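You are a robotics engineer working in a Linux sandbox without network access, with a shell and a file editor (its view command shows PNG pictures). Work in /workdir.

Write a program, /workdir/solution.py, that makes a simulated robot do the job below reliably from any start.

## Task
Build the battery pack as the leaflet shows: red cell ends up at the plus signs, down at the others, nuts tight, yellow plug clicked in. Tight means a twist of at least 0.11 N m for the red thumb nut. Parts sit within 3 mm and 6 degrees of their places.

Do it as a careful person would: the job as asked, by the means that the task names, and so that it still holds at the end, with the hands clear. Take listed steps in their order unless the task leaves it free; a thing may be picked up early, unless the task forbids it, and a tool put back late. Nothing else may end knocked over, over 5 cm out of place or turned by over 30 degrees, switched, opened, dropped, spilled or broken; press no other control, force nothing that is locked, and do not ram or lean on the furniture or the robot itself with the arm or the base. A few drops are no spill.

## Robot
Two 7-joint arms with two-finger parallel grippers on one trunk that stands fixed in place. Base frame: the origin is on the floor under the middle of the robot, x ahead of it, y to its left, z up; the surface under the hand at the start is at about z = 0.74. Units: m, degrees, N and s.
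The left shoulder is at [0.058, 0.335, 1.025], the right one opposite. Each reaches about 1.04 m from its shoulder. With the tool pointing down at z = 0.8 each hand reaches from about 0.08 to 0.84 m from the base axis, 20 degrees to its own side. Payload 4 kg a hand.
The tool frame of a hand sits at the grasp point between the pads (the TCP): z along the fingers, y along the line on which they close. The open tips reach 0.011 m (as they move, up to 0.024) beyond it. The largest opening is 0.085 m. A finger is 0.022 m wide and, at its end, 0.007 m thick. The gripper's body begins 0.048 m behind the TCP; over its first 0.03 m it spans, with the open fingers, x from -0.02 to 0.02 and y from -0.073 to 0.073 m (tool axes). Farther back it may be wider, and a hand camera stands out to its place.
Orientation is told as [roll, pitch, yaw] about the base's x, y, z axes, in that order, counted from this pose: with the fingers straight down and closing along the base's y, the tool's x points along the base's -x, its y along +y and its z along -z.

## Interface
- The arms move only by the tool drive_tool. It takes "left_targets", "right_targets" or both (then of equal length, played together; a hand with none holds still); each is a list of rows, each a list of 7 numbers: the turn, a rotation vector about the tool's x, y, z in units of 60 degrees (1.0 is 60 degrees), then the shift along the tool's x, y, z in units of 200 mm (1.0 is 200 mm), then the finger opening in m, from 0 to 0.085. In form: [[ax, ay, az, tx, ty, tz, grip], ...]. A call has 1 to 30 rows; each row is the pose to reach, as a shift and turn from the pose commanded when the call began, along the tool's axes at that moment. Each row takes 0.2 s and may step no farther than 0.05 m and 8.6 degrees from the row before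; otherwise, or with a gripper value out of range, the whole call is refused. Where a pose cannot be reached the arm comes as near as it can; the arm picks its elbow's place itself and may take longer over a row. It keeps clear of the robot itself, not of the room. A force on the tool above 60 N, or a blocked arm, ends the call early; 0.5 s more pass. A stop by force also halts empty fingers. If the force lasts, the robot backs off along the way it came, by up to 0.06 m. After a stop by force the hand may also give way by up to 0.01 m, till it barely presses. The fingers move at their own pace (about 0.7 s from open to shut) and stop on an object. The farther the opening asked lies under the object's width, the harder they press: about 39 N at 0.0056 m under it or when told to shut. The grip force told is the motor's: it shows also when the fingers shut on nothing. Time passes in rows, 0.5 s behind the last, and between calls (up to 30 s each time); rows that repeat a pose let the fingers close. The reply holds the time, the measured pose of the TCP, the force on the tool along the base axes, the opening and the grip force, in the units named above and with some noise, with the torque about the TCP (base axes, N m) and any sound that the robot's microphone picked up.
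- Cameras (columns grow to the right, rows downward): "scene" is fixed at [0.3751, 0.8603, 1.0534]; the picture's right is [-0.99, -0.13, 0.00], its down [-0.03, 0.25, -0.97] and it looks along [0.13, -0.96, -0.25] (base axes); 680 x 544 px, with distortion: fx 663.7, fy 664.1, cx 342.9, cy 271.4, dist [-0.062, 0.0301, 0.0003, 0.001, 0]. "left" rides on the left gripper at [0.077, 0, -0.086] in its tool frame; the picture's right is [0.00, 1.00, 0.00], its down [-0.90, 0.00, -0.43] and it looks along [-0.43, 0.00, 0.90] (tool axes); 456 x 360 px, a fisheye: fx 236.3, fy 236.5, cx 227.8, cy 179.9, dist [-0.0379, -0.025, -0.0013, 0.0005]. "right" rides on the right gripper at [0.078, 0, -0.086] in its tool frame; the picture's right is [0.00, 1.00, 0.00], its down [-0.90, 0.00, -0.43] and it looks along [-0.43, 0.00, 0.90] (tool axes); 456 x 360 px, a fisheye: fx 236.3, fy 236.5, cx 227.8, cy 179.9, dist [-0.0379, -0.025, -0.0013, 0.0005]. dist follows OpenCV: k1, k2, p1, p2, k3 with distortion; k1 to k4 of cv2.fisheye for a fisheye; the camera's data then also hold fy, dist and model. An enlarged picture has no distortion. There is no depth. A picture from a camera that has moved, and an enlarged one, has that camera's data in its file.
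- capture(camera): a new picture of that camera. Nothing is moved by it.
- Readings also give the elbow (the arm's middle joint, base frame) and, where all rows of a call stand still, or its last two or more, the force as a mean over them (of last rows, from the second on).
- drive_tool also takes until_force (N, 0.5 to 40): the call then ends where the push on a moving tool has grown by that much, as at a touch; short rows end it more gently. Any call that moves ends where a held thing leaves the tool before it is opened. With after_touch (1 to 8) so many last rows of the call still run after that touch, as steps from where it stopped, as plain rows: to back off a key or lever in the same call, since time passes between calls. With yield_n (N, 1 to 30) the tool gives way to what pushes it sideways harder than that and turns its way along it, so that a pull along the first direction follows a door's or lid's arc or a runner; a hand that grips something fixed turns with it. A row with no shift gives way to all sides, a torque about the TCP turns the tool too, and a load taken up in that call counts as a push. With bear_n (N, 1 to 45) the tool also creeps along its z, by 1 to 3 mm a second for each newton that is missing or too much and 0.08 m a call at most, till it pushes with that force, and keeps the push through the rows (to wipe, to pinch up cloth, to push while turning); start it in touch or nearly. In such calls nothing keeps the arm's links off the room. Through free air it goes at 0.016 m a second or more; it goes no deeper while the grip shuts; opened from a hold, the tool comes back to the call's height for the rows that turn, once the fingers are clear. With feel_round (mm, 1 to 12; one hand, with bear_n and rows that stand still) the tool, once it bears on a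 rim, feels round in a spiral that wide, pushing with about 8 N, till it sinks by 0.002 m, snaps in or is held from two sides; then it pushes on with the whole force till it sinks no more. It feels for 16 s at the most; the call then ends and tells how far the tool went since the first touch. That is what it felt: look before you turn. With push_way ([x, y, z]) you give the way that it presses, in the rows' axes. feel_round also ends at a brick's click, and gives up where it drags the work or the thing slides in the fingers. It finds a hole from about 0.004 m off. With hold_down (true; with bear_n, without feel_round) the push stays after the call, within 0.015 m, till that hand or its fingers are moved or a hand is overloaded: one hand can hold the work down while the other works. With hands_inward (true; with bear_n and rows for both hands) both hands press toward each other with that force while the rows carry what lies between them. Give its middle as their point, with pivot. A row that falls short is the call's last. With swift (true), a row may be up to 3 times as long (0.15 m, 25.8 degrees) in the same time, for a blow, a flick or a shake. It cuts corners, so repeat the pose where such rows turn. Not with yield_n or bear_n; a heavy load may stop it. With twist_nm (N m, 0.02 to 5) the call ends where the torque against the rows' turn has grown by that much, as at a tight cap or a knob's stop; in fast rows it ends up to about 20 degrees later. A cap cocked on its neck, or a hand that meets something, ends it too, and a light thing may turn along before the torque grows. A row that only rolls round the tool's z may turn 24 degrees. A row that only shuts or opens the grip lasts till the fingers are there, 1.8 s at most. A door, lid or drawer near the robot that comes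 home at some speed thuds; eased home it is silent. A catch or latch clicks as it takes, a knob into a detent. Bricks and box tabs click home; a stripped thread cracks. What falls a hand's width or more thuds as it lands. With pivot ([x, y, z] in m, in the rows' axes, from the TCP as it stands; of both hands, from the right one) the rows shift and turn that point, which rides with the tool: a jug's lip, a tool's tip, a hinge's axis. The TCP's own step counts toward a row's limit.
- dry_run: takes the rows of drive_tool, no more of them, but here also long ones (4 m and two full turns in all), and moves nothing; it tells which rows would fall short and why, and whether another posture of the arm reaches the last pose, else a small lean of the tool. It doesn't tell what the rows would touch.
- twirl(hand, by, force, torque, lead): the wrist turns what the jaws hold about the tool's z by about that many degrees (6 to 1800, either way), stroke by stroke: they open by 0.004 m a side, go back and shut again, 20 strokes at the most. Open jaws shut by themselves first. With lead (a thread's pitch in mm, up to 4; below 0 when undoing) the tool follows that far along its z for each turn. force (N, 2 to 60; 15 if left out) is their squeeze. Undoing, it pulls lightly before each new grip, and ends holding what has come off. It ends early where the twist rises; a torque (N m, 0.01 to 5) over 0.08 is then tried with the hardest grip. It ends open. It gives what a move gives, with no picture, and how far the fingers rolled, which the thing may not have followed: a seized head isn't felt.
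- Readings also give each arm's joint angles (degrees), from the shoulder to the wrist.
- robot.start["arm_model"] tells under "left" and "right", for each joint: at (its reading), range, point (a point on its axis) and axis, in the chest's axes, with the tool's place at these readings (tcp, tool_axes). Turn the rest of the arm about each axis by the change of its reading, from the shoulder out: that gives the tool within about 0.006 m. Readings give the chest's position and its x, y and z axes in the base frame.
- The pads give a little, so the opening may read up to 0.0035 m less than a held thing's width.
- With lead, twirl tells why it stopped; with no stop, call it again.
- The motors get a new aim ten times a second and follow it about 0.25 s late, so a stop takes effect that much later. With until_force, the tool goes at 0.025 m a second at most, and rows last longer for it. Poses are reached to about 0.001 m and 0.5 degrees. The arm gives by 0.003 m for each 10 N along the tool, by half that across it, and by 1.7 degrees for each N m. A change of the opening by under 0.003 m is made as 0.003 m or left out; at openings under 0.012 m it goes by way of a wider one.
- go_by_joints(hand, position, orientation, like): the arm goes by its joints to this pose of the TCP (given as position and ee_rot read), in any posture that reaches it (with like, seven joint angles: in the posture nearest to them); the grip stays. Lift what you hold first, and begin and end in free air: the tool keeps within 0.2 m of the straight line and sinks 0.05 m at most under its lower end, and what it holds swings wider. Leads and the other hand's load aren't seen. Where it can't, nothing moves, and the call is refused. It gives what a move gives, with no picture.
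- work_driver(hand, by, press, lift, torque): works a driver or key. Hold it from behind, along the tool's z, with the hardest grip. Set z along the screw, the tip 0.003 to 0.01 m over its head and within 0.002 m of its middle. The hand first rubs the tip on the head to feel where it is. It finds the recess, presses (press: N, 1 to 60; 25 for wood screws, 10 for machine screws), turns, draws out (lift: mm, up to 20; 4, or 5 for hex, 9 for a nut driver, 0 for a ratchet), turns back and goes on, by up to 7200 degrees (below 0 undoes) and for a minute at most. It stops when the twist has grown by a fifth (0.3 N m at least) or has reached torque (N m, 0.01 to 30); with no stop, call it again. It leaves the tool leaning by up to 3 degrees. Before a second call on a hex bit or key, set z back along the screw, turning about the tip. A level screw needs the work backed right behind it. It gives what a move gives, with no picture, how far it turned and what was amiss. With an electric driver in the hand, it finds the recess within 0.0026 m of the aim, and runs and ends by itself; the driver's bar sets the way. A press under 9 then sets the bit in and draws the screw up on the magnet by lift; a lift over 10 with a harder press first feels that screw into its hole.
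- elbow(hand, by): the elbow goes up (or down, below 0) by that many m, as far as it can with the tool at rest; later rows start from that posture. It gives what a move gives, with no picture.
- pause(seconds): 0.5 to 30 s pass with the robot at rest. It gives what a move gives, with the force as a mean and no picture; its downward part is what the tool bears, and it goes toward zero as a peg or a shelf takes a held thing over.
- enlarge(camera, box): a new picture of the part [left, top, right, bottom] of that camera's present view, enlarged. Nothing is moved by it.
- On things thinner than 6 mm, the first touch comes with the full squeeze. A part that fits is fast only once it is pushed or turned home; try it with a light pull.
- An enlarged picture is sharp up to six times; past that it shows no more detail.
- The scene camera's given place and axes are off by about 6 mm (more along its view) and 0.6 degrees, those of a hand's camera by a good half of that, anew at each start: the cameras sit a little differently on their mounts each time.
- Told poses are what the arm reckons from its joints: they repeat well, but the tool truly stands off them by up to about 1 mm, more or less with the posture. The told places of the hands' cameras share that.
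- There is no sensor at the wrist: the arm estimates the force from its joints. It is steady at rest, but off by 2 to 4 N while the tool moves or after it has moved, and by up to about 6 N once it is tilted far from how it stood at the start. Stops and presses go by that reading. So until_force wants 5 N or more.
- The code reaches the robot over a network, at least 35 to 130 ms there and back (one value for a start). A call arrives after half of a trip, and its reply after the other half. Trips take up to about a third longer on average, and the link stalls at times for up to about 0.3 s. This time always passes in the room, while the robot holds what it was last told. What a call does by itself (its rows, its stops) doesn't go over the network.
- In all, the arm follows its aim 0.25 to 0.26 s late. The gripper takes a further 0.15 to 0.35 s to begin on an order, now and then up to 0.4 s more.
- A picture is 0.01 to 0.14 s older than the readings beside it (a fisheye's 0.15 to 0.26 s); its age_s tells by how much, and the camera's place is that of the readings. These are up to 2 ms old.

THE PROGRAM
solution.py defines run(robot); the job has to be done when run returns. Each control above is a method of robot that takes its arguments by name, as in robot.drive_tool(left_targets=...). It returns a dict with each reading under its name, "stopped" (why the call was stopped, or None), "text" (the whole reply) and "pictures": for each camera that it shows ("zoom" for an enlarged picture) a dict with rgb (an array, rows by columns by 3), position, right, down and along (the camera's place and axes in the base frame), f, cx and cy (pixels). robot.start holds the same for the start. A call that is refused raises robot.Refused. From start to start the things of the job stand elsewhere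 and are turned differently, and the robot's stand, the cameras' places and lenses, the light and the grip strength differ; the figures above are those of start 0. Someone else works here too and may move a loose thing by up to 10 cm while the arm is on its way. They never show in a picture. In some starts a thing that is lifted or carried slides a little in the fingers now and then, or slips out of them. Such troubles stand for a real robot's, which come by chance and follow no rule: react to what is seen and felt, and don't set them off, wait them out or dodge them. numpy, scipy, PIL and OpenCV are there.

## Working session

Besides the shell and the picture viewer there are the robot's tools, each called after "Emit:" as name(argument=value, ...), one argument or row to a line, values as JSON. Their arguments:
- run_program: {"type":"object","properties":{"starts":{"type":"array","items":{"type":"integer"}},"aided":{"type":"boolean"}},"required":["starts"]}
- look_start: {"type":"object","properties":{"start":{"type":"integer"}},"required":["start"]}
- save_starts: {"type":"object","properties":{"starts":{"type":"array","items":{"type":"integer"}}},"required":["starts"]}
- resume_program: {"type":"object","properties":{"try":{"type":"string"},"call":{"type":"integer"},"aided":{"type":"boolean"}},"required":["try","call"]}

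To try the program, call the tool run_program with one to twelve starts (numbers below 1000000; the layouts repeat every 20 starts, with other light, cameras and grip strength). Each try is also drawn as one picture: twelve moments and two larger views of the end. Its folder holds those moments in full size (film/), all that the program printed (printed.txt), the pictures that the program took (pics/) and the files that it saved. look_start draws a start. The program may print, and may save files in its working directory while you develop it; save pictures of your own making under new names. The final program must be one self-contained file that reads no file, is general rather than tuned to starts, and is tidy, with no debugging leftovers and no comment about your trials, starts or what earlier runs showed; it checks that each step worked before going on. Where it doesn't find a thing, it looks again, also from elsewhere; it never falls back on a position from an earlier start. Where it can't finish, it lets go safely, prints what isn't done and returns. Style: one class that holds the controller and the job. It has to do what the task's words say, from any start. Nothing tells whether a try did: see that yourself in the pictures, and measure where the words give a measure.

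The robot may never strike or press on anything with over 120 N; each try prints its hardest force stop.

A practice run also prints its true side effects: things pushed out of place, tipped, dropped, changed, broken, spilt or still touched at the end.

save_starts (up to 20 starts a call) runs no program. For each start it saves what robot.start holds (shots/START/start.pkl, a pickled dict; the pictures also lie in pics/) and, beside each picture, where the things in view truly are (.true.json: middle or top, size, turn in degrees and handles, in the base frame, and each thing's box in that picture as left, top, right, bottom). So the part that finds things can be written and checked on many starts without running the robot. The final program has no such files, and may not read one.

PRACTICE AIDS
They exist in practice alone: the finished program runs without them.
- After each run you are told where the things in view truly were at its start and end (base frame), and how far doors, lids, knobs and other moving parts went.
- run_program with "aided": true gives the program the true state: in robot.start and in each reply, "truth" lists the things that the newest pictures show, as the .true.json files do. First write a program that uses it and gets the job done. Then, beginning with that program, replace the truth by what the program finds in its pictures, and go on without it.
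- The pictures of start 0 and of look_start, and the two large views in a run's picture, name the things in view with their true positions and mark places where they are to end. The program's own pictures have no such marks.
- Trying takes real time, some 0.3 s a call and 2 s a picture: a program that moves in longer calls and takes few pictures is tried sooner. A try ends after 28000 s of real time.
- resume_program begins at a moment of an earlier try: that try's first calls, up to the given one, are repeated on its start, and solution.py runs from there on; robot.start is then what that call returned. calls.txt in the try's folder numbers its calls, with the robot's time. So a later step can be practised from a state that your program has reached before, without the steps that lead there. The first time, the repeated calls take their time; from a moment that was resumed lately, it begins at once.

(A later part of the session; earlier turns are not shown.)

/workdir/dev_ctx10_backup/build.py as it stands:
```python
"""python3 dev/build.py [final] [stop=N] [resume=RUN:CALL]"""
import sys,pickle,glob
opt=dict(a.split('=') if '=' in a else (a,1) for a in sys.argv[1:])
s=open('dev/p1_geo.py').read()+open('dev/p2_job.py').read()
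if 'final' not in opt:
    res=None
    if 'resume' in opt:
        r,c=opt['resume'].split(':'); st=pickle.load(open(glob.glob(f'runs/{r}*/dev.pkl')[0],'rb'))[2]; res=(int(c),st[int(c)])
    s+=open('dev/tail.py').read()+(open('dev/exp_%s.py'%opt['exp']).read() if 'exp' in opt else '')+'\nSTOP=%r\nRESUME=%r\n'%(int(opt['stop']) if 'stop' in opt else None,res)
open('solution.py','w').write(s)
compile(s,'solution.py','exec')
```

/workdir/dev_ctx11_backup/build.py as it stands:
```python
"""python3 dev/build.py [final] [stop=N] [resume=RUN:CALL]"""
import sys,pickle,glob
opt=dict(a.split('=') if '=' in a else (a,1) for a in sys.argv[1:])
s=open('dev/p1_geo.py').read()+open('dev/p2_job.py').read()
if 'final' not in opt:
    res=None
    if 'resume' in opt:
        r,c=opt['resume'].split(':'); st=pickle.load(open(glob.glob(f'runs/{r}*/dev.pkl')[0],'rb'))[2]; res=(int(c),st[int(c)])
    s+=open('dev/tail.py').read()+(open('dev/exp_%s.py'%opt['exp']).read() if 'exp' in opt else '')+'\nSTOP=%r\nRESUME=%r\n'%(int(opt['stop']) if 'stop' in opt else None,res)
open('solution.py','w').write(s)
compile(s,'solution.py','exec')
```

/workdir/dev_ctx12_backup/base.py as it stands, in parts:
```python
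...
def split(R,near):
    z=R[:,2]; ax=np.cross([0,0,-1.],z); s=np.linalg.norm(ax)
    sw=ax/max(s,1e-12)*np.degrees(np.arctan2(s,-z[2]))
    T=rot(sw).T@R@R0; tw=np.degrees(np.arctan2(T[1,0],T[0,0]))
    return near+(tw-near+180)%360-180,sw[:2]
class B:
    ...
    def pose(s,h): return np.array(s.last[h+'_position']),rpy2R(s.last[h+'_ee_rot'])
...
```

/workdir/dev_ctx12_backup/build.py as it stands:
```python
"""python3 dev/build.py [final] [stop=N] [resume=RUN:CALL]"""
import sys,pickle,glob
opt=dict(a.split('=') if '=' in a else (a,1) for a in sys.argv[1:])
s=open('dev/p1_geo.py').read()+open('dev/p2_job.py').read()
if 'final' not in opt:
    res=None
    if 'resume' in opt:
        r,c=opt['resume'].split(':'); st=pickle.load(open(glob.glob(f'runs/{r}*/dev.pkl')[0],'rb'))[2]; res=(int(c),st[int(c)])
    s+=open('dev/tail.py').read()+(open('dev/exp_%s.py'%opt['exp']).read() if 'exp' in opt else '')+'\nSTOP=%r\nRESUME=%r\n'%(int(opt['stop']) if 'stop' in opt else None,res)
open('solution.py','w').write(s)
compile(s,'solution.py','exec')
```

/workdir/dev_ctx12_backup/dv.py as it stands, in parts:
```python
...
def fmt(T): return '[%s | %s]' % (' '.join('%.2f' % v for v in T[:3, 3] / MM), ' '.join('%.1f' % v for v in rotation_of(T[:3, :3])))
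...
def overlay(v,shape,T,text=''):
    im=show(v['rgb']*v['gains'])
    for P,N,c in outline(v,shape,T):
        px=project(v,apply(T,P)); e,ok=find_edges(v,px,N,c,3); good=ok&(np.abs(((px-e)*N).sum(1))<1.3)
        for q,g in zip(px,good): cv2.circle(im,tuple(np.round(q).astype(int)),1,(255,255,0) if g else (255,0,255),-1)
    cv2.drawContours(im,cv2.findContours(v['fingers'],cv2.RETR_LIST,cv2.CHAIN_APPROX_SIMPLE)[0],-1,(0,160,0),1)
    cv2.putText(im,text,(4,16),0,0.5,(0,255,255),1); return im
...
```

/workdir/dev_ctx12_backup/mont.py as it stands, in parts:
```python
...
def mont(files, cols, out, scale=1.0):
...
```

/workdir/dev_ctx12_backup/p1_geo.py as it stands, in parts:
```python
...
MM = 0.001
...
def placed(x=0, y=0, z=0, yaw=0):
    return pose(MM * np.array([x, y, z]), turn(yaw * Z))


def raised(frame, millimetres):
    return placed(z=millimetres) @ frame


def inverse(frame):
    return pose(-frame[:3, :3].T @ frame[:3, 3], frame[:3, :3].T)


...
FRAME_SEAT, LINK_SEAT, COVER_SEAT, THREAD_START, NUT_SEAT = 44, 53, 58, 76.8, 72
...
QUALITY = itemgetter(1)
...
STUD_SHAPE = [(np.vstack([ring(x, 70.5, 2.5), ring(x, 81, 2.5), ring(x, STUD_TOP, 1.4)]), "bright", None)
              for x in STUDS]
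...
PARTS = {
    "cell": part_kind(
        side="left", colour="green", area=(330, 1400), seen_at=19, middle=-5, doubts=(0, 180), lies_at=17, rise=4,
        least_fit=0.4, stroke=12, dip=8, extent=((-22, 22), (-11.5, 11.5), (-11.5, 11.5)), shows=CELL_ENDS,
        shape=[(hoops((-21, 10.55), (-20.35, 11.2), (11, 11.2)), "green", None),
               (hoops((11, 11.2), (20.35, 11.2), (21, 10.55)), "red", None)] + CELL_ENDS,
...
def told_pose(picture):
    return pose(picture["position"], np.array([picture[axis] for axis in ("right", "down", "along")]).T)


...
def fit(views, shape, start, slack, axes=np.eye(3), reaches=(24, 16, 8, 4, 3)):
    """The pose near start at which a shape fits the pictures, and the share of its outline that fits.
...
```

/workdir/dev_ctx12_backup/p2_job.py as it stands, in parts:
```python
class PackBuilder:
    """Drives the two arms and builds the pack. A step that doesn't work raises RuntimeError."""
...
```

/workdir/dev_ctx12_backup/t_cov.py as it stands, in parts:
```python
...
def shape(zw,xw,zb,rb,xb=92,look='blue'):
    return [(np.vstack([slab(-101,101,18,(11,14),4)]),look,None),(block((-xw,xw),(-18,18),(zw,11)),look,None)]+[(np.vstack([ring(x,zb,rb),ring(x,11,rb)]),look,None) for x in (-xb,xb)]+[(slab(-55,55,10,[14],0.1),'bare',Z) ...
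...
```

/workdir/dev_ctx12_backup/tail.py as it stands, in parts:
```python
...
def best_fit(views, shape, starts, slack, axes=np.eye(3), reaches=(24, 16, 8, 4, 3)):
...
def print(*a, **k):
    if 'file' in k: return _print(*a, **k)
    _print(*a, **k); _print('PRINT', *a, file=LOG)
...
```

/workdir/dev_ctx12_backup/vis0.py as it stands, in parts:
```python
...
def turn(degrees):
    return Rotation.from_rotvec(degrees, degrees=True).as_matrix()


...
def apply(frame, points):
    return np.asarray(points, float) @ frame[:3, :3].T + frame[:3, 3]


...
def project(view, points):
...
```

View /workdir/runs/038_start2007/film.png

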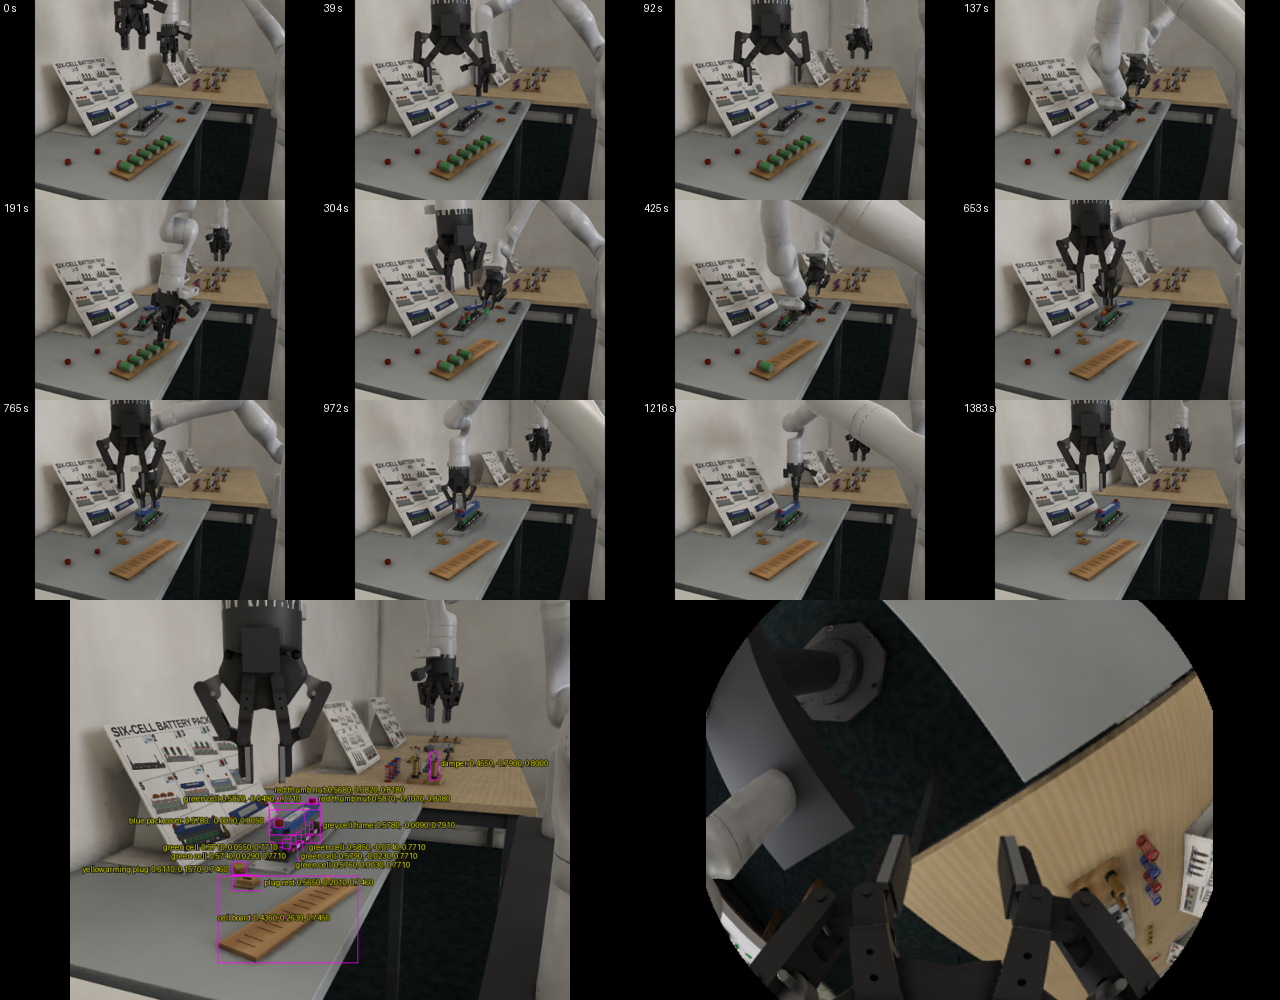

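```bash
cd /workdir && sed -n 534,575p runs/038_start2007/calls.txt | tr '\n' ';'; cat dev/mont.py; python3 - <<'E'
import sys; sys.path.insert(0,'dev')
from mont import mont
import cv2, numpy as np
ims=[]
for n in (576,607,609,611,613,615,617,619):
    im=cv2.imread(f'runs/038_start2007/pics/{n}_zoom.png'); im=(255*(im/255.)**0.75).astype('uint8'); cv2.putText(im,str(n),(4,16),0,0.5,(0,255,255),1); ims.append(im)
mont(ims,4,'dev/m.png',0.9)
E
cat runs/038_start2007/pics/607_zoom.json
```

```text
534 1262.4 s drive_tool;535 1263.4 s drive_tool;536 1304.9 s twirl;537 1306.3 s drive_tool;538 1307.6 s drive_tool;539 1309.1 s drive_tool;540 1310.3 s drive_tool;541 1311.6 s drive_tool;542 1313.0 s drive_tool;543 1314.3 s drive_tool;544 1315.8 s drive_tool;545 1317.2 s drive_tool;546 1318.5 s drive_tool;547 1321.0 s drive_tool;548 1321.1 s enlarge;549 1324.0 s drive_tool;550 1324.1 s enlarge;551 1328.4 s drive_tool;552 1328.5 s enlarge;553 1332.9 s drive_tool;554 1333.0 s enlarge;555 1337.3 s drive_tool;556 1337.4 s enlarge;557 1341.7 s drive_tool;558 1341.9 s enlarge;559 1343.4 s drive_tool;560 1343.5 s enlarge;561 1345.0 s drive_tool;562 1345.2 s enlarge;563 1346.7 s drive_tool;564 1346.8 s enlarge;565 1348.3 s drive_tool;566 1348.4 s enlarge;567 1349.9 s drive_tool;568 1350.1 s enlarge;569 1351.5 s drive_tool;570 1351.7 s enlarge;571 1353.2 s drive_tool;572 1353.3 s enlarge;573 1354.8 s drive_tool;574 1354.9 s enlarge;575 1356.4 s drive_tool;import sys, cv2, numpy as np
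def mont(files, cols, out, scale=1.0):
    ims=[cv2.imread(f) if isinstance(f,str) else f for f in files]
    ims=[cv2.resize(i,None,fx=scale,fy=scale,interpolation=cv2.INTER_AREA if scale<1 else cv2.INTER_CUBIC) for i in ims]
    h=max(i.shape[0] for i in ims); w=max(i.shape[1] for i in ims)
    rows=(len(ims)+cols-1)//cols
    M=np.zeros((rows*h,cols*w,3),np.uint8)
    for k,i in enumerate(ims):
        M[(k//cols)*h:(k//cols)*h+i.shape[0],(k%cols)*w:(k%cols)*w+i.shape[1]]=i
    cv2.imwrite(out,M)
if __name__=='__main__':
    mont(sys.argv[4:],int(sys.argv[2]),sys.argv[1],float(sys.argv[3]))
{"position": [0.6291, -0.1638, 0.9727], "right": [-0.8289, -0.5594, -0.0072], "down": [-0.5078, 0.7469, 0.4293], "along": [-0.2348, 0.3594, -0.9032], "f": 1387.1, "cx": 232.7, "cy": 209.0, "age_s": 0.194}
```

View /workdir/dev/m.png

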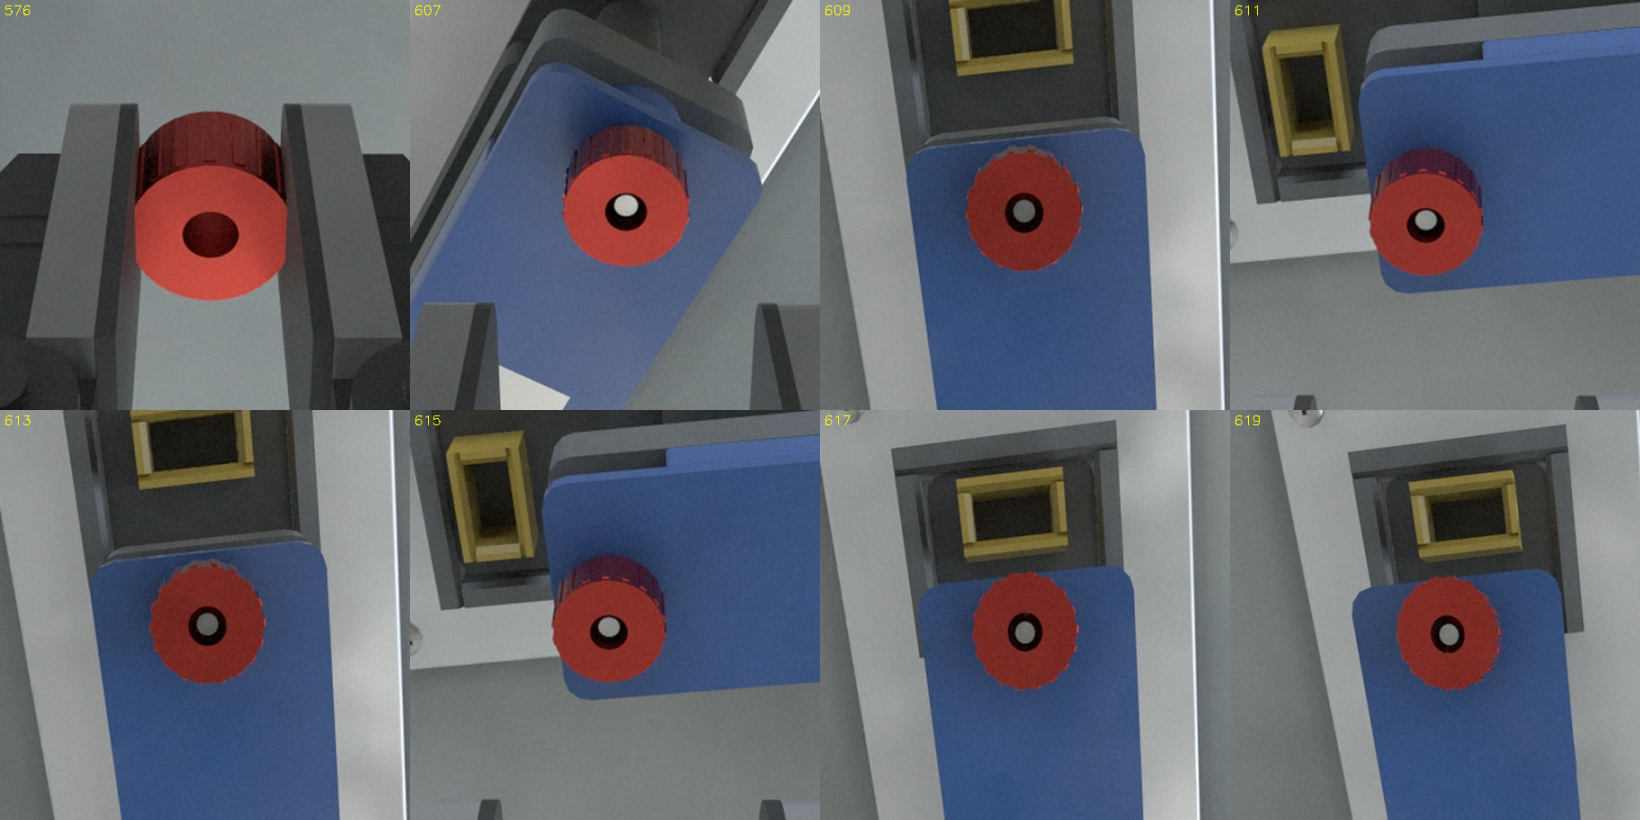

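```bash
cd /workdir && export OMP_NUM_THREADS=1 && cat > dev/t_n7.py <<'E'
import sys,json; sys.path.insert(0,'dev')
from dv import *
def load(n,d='runs/038_start2007',g=1.0):
    j=json.load(open(f'{d}/pics/{n}_zoom.json')); v=dict(j); v['rgb']=cv2.imread(f'{d}/pics/{n}_zoom.png')[:,:,::-1].copy()
    v['gains']=g; v['smooth']=cv2.GaussianBlur((v['rgb']*g).astype('float32'),(0,0),0.7); v['pose']=told_pose(v); v['fingers']=np.zeros(v['rgb'].shape[:2],'uint8'); return v
if __name__=='__main__':
    goal=pose((0.587,-0.101,0.812),turn(-84*Z)); ims=[]
    for n in (607,609,611,613,615):
        v=load(n)
        best=None,-1
        for x,y in product((-6,-3,0,3,6),repeat=2):
            best=max(best,fit([v],PARTS['nut'].shows,placed(x,y)@goal,(1,1,3,1.5,1.5,2),reaches=(16,8,4,3)),key=QUALITY)
        print(n,fmt(best[0]),best[1], project(v,apply(best[0],[0,0,0.0065])), v['rgb'].shape)
        ims.append(overlay(v,PARTS['nut'].shows,best[0],'%d %.2f'%(n,best[1])))
    mont(ims,3,'dev/m.png',1.1)
E
python3 dev/t_n7.py
```

```text
607 [588.88 -103.79 814.65 | -0.1 -0.4 -84.0] 0.9632352941176471 [239.79 210.89] (456, 456, 3)
609 [587.26 -104.50 815.11 | -0.4 -0.3 -83.6] 0.8296296296296296 [226.53 228.88] (456, 456, 3)
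611 [583.55 -100.90 814.75 | -0.7 1.0 -83.6] 0.9435483870967742 [218.25 229.42] (456, 456, 3)
613 [587.04 -104.37 815.03 | -0.4 -0.5 -84.3] 0.849624060150376 [229.98 232.24] (456, 456, 3)
615 [583.82 -100.75 814.56 | -0.6 1.1 -83.4] 0.9274193548387096 [221.79 225.95] (456, 456, 3)
```

View /workdir/dev/m.png

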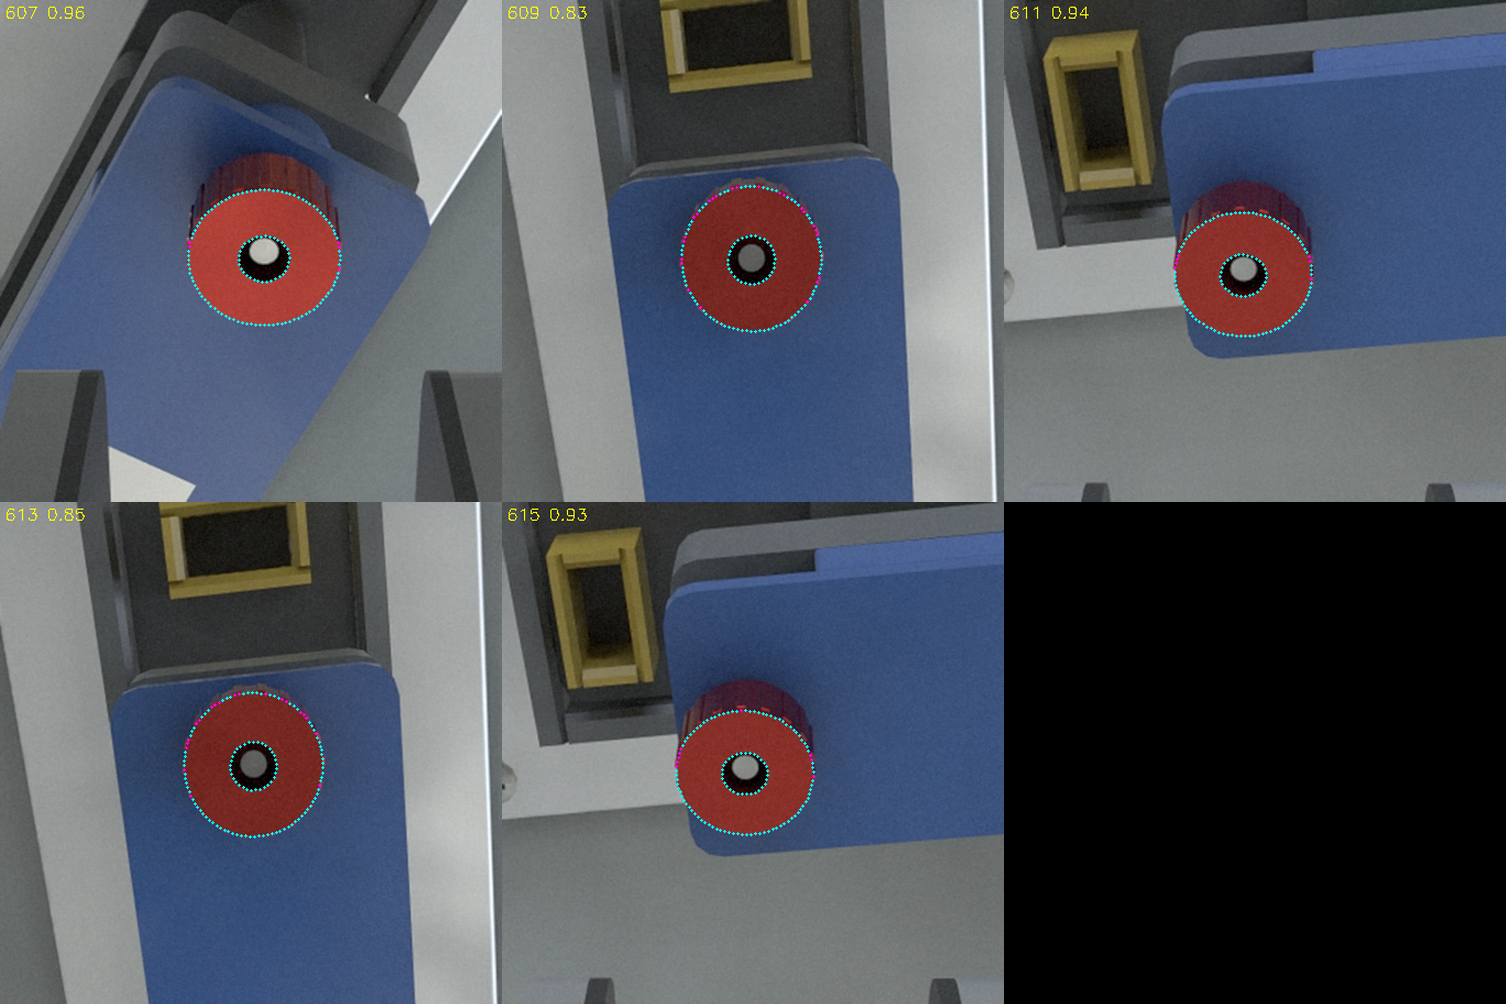

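```bash
cd /workdir && cp solution.py dev/final_038.py && cat dev/tail.py | head -90 && python3 dev/build.py
```

```text
# ---- DEV ----
import pickle, os, sys, time, traceback
np.set_printoptions(precision=2, suppress=True, linewidth=200)
LOG = open('log.txt', 'w', buffering=1)
def log(*a): print(*a, file=LOG)
def fmt(T): return '[%s | %s]' % (' '.join('%.2f' % v for v in T[:3, 3] / MM), ' '.join('%.1f' % v for v in rotation_of(T[:3, :3])))
DEV = None
_fit = fit
def fit(views, shape, start, slack, axes=np.eye(3), reaches=(24, 16, 8, 4, 3)):
    r = _fit(views, shape, start, slack, axes, reaches)
    who = sys._getframe(1).f_code.co_name
    if who not in ('best_fit', 'best_lengthwise'): note(who, views, shape, start, slack, axes, reaches, r, 1)
    return r
def note(who, views, shape, start, slack, axes, reaches, r, count):
    name = next((k for k, p in PARTS.items() if any(shape[0] is piece for piece in p.shape + p.shows)), 'feat')
    log('   fit', who, name, [v['n'] for v in views], 'x%d q %.2f' % (count, r[1]), fmt(r[0]), 'd', fmt(inverse(start) @ r[0]))
    DEV.fits.append((who, name, [v['n'] for v in views], shape, start, slack, axes, reaches, r))
_best_fit = best_fit
def best_fit(views, shape, starts, slack, axes=np.eye(3), reaches=(24, 16, 8, 4, 3)):
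    used = []
    def each():
        for s in starts: used.append(s); yield s
    r = _best_fit(views, shape, each(), slack, axes, reaches)
    f = sys._getframe(1); who = f.f_code.co_name
    if who == 'fit_loose': who = f.f_back.f_code.co_name
    note(who, views, shape, used[0], slack, axes, reaches, r, len(used))
    return r
_along = best_lengthwise
def best_lengthwise(views, kind, first, slack, axes=np.eye(3)):
    r = _along(views, kind, first, slack, axes)
    if r is not first: note('along', views, PARTS[kind].shape, first[0], slack, axes, (24, 16, 8, 4, 3), r, 26)
    return r
_print = print
def print(*a, **k):
    if 'file' in k: return _print(*a, **k)
    _print(*a, **k); _print('PRINT', *a, file=LOG)
class Dev(PackBuilder):
    def __init__(s, robot):
        global DEV; DEV = s
        s.n = 0; s.fits = []; s.views = {}; s.states = {}
        super().__init__(robot)
    def call(s, control, **a):
        s.n += 1; r = super().call(control, **a)
        odd = [l for l in r['text'].split('\n') if l and not l.startswith(('left_', 'right_', 'chest', 't:')) and 'allow a turn' not in l]
        if control not in ('capture', 'enlarge'):
            h = a.get('hand') or ('left' if 'left_targets' in a else 'right')
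            f = sys._getframe(1); names = []
            while f and f.f_code.co_name not in ('build', 'run', 'install', 'attempt'): names.append(f.f_code.co_name); f = f.f_back
            if f is None or True: log('%d t%.0f' % (s.n, r['t']), '<'.join(n for n in dict.fromkeys(names) if n not in ('call', 'drive', 'move', '<lambda>', 'make_room_for', 'prepare'))[:34], h[0], len(a.get(h + '_targets', [])), (np.array(r[h + '_position']) * 1000).round(1), r[h + '_ee_rot'], 'F', r[h + '_contact_force'], 'T', r[h + '_torque'], 'o%.1f' % (r[h + '_opening'] * 1000), 'J(%s)' % ' '.join('%.0f' % v for v in r[h + '_joint angles']), [o[:400] for o in odd] or '')
        return r
    def view(s, hand, picture):
        v = super().view(hand, picture); v['n'] = s.n
        s.views[s.n] = {**{k: x for k, x in v.items() if k not in ('smooth', 'rgb', 'fingers')}, 'hand': hand, 'hands': [(s.tool(h), s.readings[h + '_opening'] / MM) for h in SIDES], 'gains': np.array(s.cameras[hand].gains), 'tool': s.tool(hand), 'holder': s.holder, 'leaflet': s.leaflet, 'pack': s.pack}
        return v
    def settle(s, hand, target):
        try: super().settle(hand, target)
        finally: log('   settled %.2f mm %.2f deg' % gap(s.tool(hand), target))
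    def calibrate(s, hand):
        try: super().calibrate(hand)
        finally: log('CAL', hand, fmt(s.cameras[hand].correction), 'holder', fmt(s.holder), s.cameras[hand].gains)
    def pick(s, found, choice):
        log('PICK', found.kind, fmt(found.part), choice.hand, 'cost %.1f' % choice.cost, fmt(choice.grasp @ pose(axes=DOWN))); super().pick(found, choice)
    def spot(s, view, kind):
        r = super().spot(view, kind); log('   spot', kind, view['n'], [fmt(g) for g in r]); return r
    def measure_held(s, hand, *a, **k):
        r = super().measure_held(hand, *a, **k); log('   held', fmt(pose(axes=DOWN) @ inverse(s.held[hand].grasp))); return r
    def shortfall(s, hand, goal):
        r = super().shortfall(hand, goal); e = apply(inverse(s.holder), [s.held_part(hand)[:3, 3], goal[:3, 3]]) / MM
        if sys._getframe(1).f_code.co_name == 'enter': log('   dip', s.held[hand].kind, 'lag %.2f' % (r - PARTS[s.held[hand].kind].dip), 'off %.2f %.2f' % tuple((e[0] - e[1])[:2]))
        return r
    def push_home(s, hand, goal):
        try: super().push_home(hand, goal)
        finally:
            if s.held[hand]: log('   short %.2f' % (s.height(s.held_part(hand)) - s.height(goal)), 'snapped', s.snapped)
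    def twist_borne(s, hand, width):
        r = super().twist_borne(hand, width); log('   borne %.2f' % r); return r
    def take_hold(s, kind, choice):
        super().take_hold(kind, choice); log('   grip', s.readings[choice.hand + '_grip_force'])
    def find_at_seat(s, *a):
        r = super().find_at_seat(*a); log('   seated', r[1]); return r
    def complete(s, kind, seat):
        s.states[s.n] = pickle.dumps(dict(aim=s.aim, opening=s.opening, held=s.held, holder=s.holder, leaflet=s.leaflet, pack=s.pack, plus=s.plus, cams={h: (c.correction, c.gains, c.mount, {k: (v if k != 'rgb' else v.shape) for k, v in c.lens.items()}) for h, c in s.cameras.items()}, index=next(i for i, (k, q) in enumerate(PackBuilder.steps(s)) if k == kind and np.allclose(q, seat))))
        log('=== STEP', kind, fmt(seat), 'after call', s.n, 't %.0f cpu %.0f' % (s.readings['t'], time.process_time())); return super().complete(kind, seat)
    def prepare(s):
        s.first = 0
        if not RESUME: return super().prepare()
        st = pickle.loads(RESUME[1]); s.n = RESUME[0]; s.first = st['index']; s.plus = st.get('plus', [True, False] * 3); s.wound = set()
        for k in ('aim', 'opening', 'held', 'holder', 'leaflet', 'pack'): setattr(s, k, st[k])
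```

Emit:
run_program(
  starts=[2007],
)

```text
start 2007: the program ran to its end; ended at 1393 s after 577 calls; force stops 0; side effects: none; picture: runs/039_start2007/film.png
truly, at the start (base frame, m): green cell middle [0.45, 0.366, 0.759], turned -98.0 degrees; green cell middle [0.445, 0.324, 0.759], turned -98.0 degrees; green cell middle [0.439, 0.283, 0.759], turned -98.0 degrees; green cell middle [0.433, 0.241, 0.759], turned -98.0 degrees; green cell middle [0.427, 0.2, 0.759], turned -98.0 degrees; green cell middle [0.422, 0.158, 0.759], turned -98.0 degrees; grey cell frame middle [0.464, -0.315, 0.747], turned 97.0 degrees; copper link middle [0.463, -0.093, 0.748], turned -112.0 degrees; copper link middle [0.654, 0.067, 0.748], turned -37.0 degrees; copper link middle [0.545, -0.286, 0.748], turned -4.0 degrees; blue pack cover middle [0.652, -0.27, 0.747], turned -110.0 degrees; red thumb nut middle [0.622, 0.397, 0.746], turned 54.0 degrees; red thumb nut middle [0.59, 0.308, 0.746], turned 143.0 degrees; yellow arming plug middle [0.611, 0.157, 0.746], turned -41.0 degrees; cell holder middle [0.579, -0.021, 0.784], turned -84.0 degrees; cell board middle [0.436, 0.262, 0.745], turned -98.0 degrees
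truly, at the end (base frame, m): green cell middle [0.585, -0.074, 0.771], turned 7.0 degrees; green cell middle [0.58, -0.022, 0.771], turned 8.0 degrees; green cell middle [0.574, 0.03, 0.771], turned 7.0 degrees; green cell middle [0.582, -0.048, 0.771], turned -174.0 degrees; green cell middle [0.576, 0.004, 0.771], turned -174.0 degrees; green cell middle [0.571, 0.056, 0.771], turned -172.0 degrees; grey cell frame middle [0.578, -0.009, 0.791], turned 96.0 degrees; blue pack cover middle [0.578, -0.008, 0.805], turned -84.0 degrees; red thumb nut middle [0.588, -0.1, 0.818], turned 39.0 degrees; red thumb nut middle [0.568, 0.083, 0.818], turned 117.0 degrees; yellow arming plug middle [0.591, -0.124, 0.77], turned -83.0 degrees; folded yellow club t-shirt middle [0.368, 0.637, 0.771], turned -82.0 degrees; cell board middle [0.436, 0.262, 0.745], turned -98.0 degrees; folded yellow club t-shirt middle [0.37, 0.642, 0.75], turned -85.0 degrees; plug rest middle [0.565, 0.201, 0.746], turned -84.0 degrees; damper middle [0.455, -0.79, 0.8], turned -84.0 degrees
The pack is built.
```

```bash
cd /workdir && export OMP_NUM_THREADS=1 && grep -n "find_at_seat nut\|locate feat" runs/039_start2007/log.txt | tail -6 && cat > dev/t_n8.py <<'E'
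import sys; sys.path.insert(0,'dev')
from t_n7 import *
r=Run('039:2007'); n=[k for k,v in r.views.items() if v['hand']=='left'][-1]; v0=r.views[n]; corr=inverse(told_pose(v0))@v0['pose']; g=v0['gains']; H=v0['holder']
def ld(n):
    v=load(n,g=g); v['pose']=v['pose']@corr; return v
if __name__=='__main__':
    print(fmt(corr),g,fmt(H))
    v=ld(540); H1,q=fit([v],[STUD_SHAPE[1]],H,(2,2,.01,.01,.01,.01),reaches=(20,12,6,4,3)); print('stud',fmt(H1),q)
    ims=[overlay(v,[STUD_SHAPE[1]],H1,'540')]
    seat=placed(92,0,NUT_SEAT); goal=H1@seat; print('goal',fmt(goal))
    b=PackBuilder.__new__(PackBuilder); b.holder=H1
    for ns in ((607,),(609,611),(613,615)):
        vs=[ld(n) for n in ns]
        starts=[raised(goal,a) for a in np.arange(0,13.5,4)]
        old=best_fit(vs,PARTS['nut'].shows,starts,(1,1,3,1.5,1.5,2),reaches=(16,8,4,3))
        new=best_fit(vs,PARTS['nut'].shows,[placed(x,y)@goal for x,y in product((0,-2,2),repeat=2)],(1,1,3,1.5,1.5,2),reaches=(16,8,4,3))
        print(ns,'old',(old[0]-goal)[:3,3]/MM,old[1],'new',(new[0]-goal)[:3,3]/MM,new[1],'px of goal',[project(v,apply(goal,[0,0,.0065])) for v in vs])
        ims+=[overlay(v,PARTS['nut'].shows,old[0],'old %.2f'%old[1]) for v in vs]
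    mont(ims,3,'dev/m.png',1.0)
E
python3 dev/t_n8.py
```

```text
478:   fit locate feat [402, 404] x1 q 1.00 [577.55 -9.10 740.26 | 0.0 0.0 -83.7] d [-0.08 -0.06 0.00 | 0.0 0.0 -0.2]
519:   fit locate feat [438] x1 q 1.00 [577.46 -9.76 740.26 | 0.0 0.0 -83.7] d [0.66 -0.16 0.00 | 0.0 0.0 0.0]
577:   fit find_at_seat nut [484] x1 q 0.98 [567.96 82.76 810.36 | -0.6 -0.6 -84.1] d [-1.03 0.79 -1.94 | -0.0 -0.8 -0.5]
581:   fit locate feat [486] x1 q 1.00 [577.06 -8.54 740.26 | 0.0 0.0 -83.7] d [-1.26 -0.26 -0.00 | 0.0 -0.0 -0.0]
637:   fit find_at_seat nut [531] x1 q 0.98 [587.03 -99.98 809.55 | -0.3 -0.3 -82.8] d [-0.04 -0.16 -2.68 | -0.0 -0.4 0.8]
642:   fit locate feat [534] x1 q 1.00 [577.04 -8.88 740.26 | 0.0 0.0 -83.7] d [0.34 -0.05 0.00 | 0.0 0.0 -0.0]
[-1.45 1.11 5.89 | 0.0 0.3 0.0] [1.02 0.98 0.99] [577.04 -8.88 740.26 | 0.0 0.0 -83.7]
stud [576.92 -8.25 740.26 | 0.0 0.0 -83.7] 1.0
goal [587.05 -99.71 812.24 | 0.0 0.0 -83.7]
(607,) old [ 0.33 -0.98 -2.42] 0.9558823529411765 new [ 0.33 -0.98 -2.42] 0.9558823529411765 px of goal [array([237.72, 226.64])]
(609, 611) old [ 0.4  -1.49 -2.81] 0.5968992248062015 new [ 0.4  -1.64 -2.86] 0.6007751937984496 px of goal [array([231.67, 241.15]), array([230.29, 235.17])]
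(613, 615) old [ 0.05 -1.22 -1.93] 0.624031007751938 new [ 0.02 -1.34 -1.95] 0.627906976744186 px of goal [array([233.4 , 243.38]), array([232.73, 230.45])]
```

View /workdir/dev/m.png

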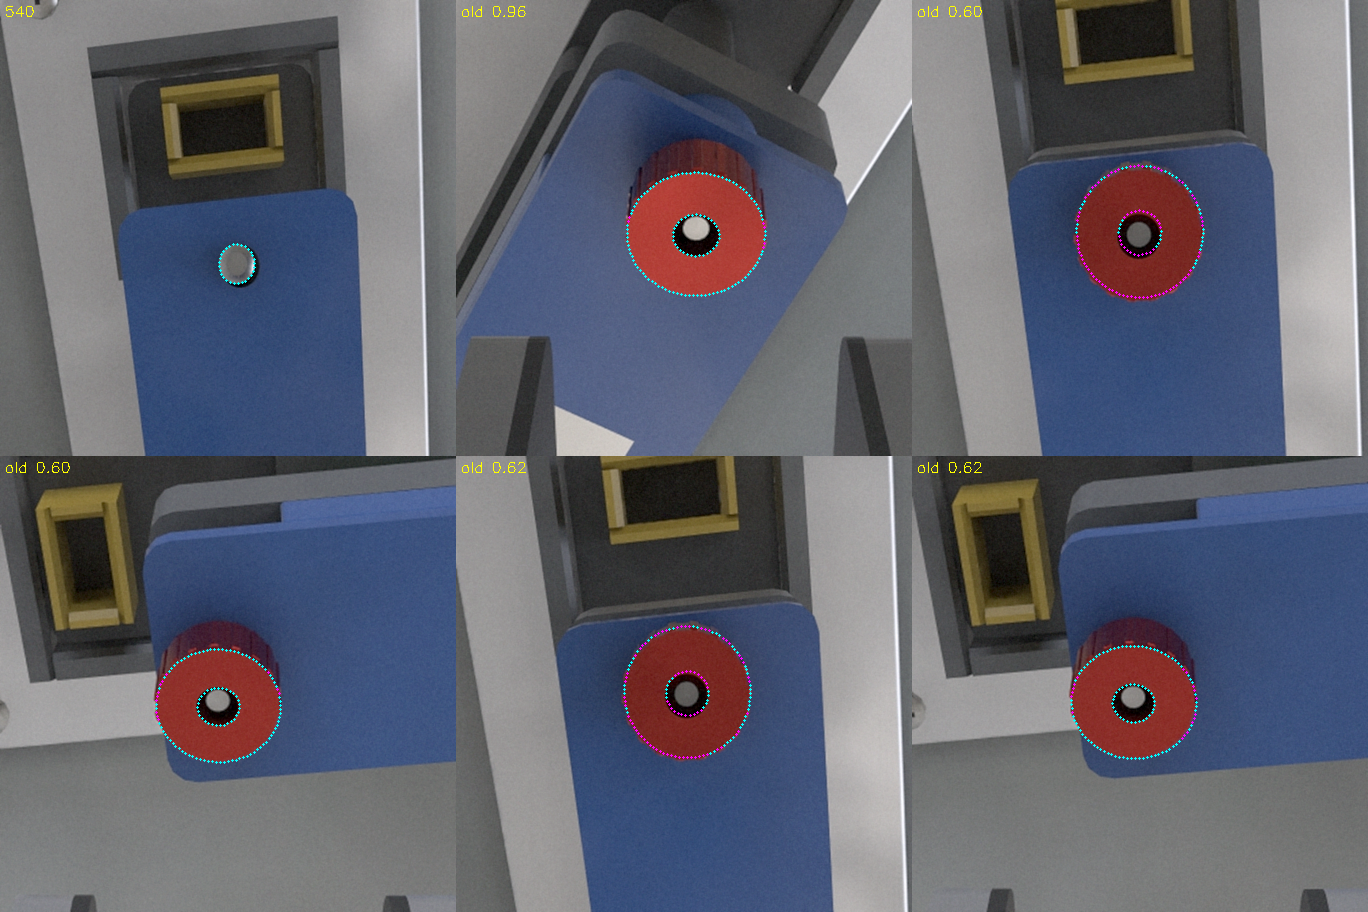

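```bash
cd /workdir && export OMP_NUM_THREADS=1 && cat > dev/t_n9.py <<'E'
import sys,re,glob,numpy as np,collections
np.set_printoptions(precision=2,suppress=True,linewidth=200)
D=collections.defaultdict(list); M=[]
for f in sorted(glob.glob('runs/0[23]*/log.txt')):
    if int(f[5:8])<24: continue
    L=open(f).read().split('\n')
    for i,l in enumerate(L):
        m=re.match(r'   fit find_at_seat (\w+) \[(.*?)\] x(\d+) q ([\d.]+) .* d \[(.*?)\|(.*?)\]',l)
        if m:
            nv=len(m[2].split(',')); d=np.array(m[5].split(),float); k=m[1]; ok=L[i+1].strip()
            first=nv==(2 if k in('frame','cover') else 1)
            if first: D[k].append((float(m[4]),*d,'True' in ok))
            else: M.append((f[5:-8],k,m[2],m[3],m[4],d,ok))
for k,v in D.items():
    v=np.array(v); print(k,len(v),'passed',v[:,4].sum()); v=v[v[:,0]>0.5]
    for j,n in enumerate('qxyz'): print('  ',n,np.percentile(v[:,j],[0,1,5,50,95,99,100]))
print(len(M))
for m in M: print(*m)
E
python3 dev/t_n9.py
```

```text
cell 311 passed 310.0
   q [1. 1. 1. 1. 1. 1. 1.]
   x [-1.55 -1.39 -1.26  0.8   2.45  2.7   3.13]
   y [-1.1  -0.76 -0.68 -0.09  0.61  0.85  1.05]
   z [-0.37 -0.26 -0.05  0.62  1.54  1.74  1.82]
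frame 91 passed 79.0
   q [0.8  0.82 0.86 0.91 0.96 0.96 0.96]
   x [-1.5  -1.41 -1.27 -0.2   0.36  0.77  0.83]
   y [-0.42 -0.38 -0.34  0.27  0.64  0.8   0.94]
   z [-1.06 -0.92 -0.78 -0.31 19.17 19.29 19.3 ]
link 150 passed 149.0
   q [0.78 0.78 0.8  0.89 0.95 0.98 0.99]
   x [-1.79 -1.73 -1.6  -1.   -0.16  0.13  0.8 ]
   y [-1.72 -1.47 -1.15  0.27  1.2   1.6   1.74]
   z [-0.37 -0.21 -0.05  0.45  0.92  1.17  1.58]
cover 79 passed 79.0
   q [0.91 0.91 0.93 0.96 0.98 0.98 0.99]
   x [-0.8  -0.75 -0.58 -0.19  0.32  0.58  0.68]
   y [-0.65 -0.6  -0.38  0.19  0.75  0.87  0.88]
   z [-1.08 -0.9  -0.69 -0.23  0.2   0.25  0.28]
nut 131 passed 129.0
   q [0.89 0.9  0.91 0.95 0.98 0.99 0.99]
   x [-1.06 -0.97 -0.72  0.13  0.71  0.94  1.14]
   y [-1.26 -1.19 -0.86 -0.11  0.83  0.91  0.99]
   z [-3.61 -3.24 -2.02 -0.55  0.64  0.86  1.13]
plug 49 passed 49.0
   q [0.62 0.62 0.62 0.65 0.68 0.68 0.68]
   x [0.24 0.32 0.42 0.9  1.27 1.52 1.68]
   y [-0.41 -0.36 -0.13  0.49  1.07  1.16  1.16]
   z [-1.83 -1.74 -1.61 -1.12 -0.57 -0.43 -0.36]
56
024_start1006 link 416, 418 3 0.80 [-0.62 -0.52  0.46] seated True
024_start1006 nut 481, 483 1 0.89 [-0.28 -0.24 -2.8 ] seated True
024_start1006 nut 514, 516 1 0.82 [ 0.59  0.14 -2.76] seated True
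024_start1015 plug 519, 521 4 0.43 [-6.96  1.23  1.73] seated False
024_start1016 cell 90, 92 1 0.93 [ 0.52  0.25 -0.99] seated True
024_start1016 frame 340, 341, 343, 344 6 0.84 [-1.47  0.48 19.24] seated False
024_start1016 frame 346, 347, 349, 350 6 0.85 [-1.43  0.36 19.42] seated False
024_start1016 nut 514, 516 4 0.31 [ 0.17 -1.61 11.04] seated False
024_start1019 frame 319, 320, 322, 323 5 0.88 [-1.1   0.33 19.47] seated False
024_start1019 frame 325, 326, 328, 329 5 0.83 [-1.05  0.51 19.25] seated False
024_start1019 frame 343, 344, 346, 347 6 0.88 [-1.31  0.64 19.3 ] seated False
024_start1019 frame 349, 350, 352, 353 5 0.86 [-1.16  0.59 18.81] seated False
024_start1019 frame 367, 368, 370, 371 6 0.87 [-1.42  0.53 19.23] seated False
024_start1019 frame 373, 374, 376, 377 6 0.88 [-1.32  0.39 19.41] seated False
024_start1019 frame 391, 392, 394, 395 6 0.84 [-1.41  0.49 19.42] seated False
024_start1019 frame 397, 398, 400, 401 6 0.87 [-1.33  0.56 19.37] seated False
024_start1019 frame 415, 416, 418, 419 6 0.88 [-1.41  0.48 19.26] seated False
024_start1019 frame 421, 422, 424, 425 6 0.88 [-1.18  0.56 19.3 ] seated False
024_start1019 frame 439, 440, 442, 443 5 0.88 [-1.26  0.64 19.05] seated False
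024_start1019 frame 445, 446, 448, 449 6 0.85 [-1.37  0.39 19.44] seated False
024_start1019 frame 464, 465, 467, 468 6 0.88 [-1.38  0.49 19.36] seated False
024_start1019 frame 470, 471, 473, 474 6 0.86 [-1.25  0.47 19.5 ] seated False
024_start1019 frame 489, 490, 492, 493 6 0.87 [-1.26  0.59 19.37] seated False
024_start1019 frame 495, 496, 498, 499 6 0.85 [-1.4   0.45 19.6 ] seated False
024_start1019 frame 513, 514, 516, 517 6 0.87 [-1.35  0.5  19.49] seated False
024_start1019 frame 519, 520, 522, 523 6 0.88 [-1.46  0.46 19.36] seated False
025_start1005 frame 84, 85, 87, 88 5 0.87 [ 0.49  0.84 19.58] seated False
025_start1005 frame 90, 91, 93, 94 5 0.89 [ 0.5   0.83 19.5 ] seated False
025_start1018 frame 83, 84, 86, 87 5 0.87 [ 0.04 -0.26 19.51] seated False
025_start1018 frame 89, 90, 92, 93 5 0.87 [ 0.05 -0.36 19.6 ] seated False
027_start1204 cell 127, 129 4 0.00 [0. 0. 0.] seated False
029_start1301 cell 290, 292 4 0.00 [0. 0. 0.] seated False
029_start1301 frame 359, 360, 362, 363 11 0.48 [ 0.45 -0.08 -6.25] seated False
029_start1304 cell 183, 185 4 0.00 [0. 0. 0.] seated False
029_start1306 cell 87, 89 4 0.00 [0. 0. 0.] seated False
029_start1306 cell 169, 171 4 0.00 [0. 0. 0.] seated False
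029_start1306 nut 672, 674 4 0.42 [0.68 0.25 7.87] seated False
029_start1310 link 524, 526 3 0.75 [ 1.47 -0.51 -0.11] seated True
029_start1314 cell 233, 235 1 0.92 [0.25 0.7  0.15] seated True
029_start1314 cell 285, 287 4 0.06 [-1.76 -2.    0.15] seated False
029_start1317 cell 207, 209 4 0.00 [0. 0. 0.] seated False
031_start1500 cell 124, 126 4 0.00 [0. 0. 0.] seated False
031_start1500 cell 295, 297 4 0.07 [-18.77  -0.25   3.54] seated False
031_start1501 cell 88, 90 4 0.00 [0. 0. 0.] seated False
031_start1501 cell 256, 258 4 0.06 [-14.7   -0.16   3.65] seated False
031_start1503 cell 126, 128 4 0.00 [0. 0. 0.] seated False
031_start1505 cell 408, 410 4 0.00 [0. 0. 0.] seated False
031_start1509 cell 87, 89 4 0.00 [0. 0. 0.] seated False
031_start1509 cell 274, 276 4 0.06 [-19.29   1.66   2.97] seated False
031_start1511 cell 125, 127 4 0.00 [0. 0. 0.] seated False
031_start1511 nut 690, 692 4 0.23 [-0.58 -1.39 -2.73] seated False
031_start1513 frame 401, 402, 404, 405 11 0.44 [ 0.28 -2.96 -4.7 ] seated False
031_start1513 plug 796, 798 4 0.33 [-3.98 -1.31  2.47] seated False
031_start1518 cell 165, 167 4 0.00 [0. 0. 0.] seated False
031_start1518 cell 290, 292 4 0.05 [-21.98  -0.16   3.1 ] seated False
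031_start1518 cell 374, 376 4 0.00 [0. 0. 0.] seated False
```

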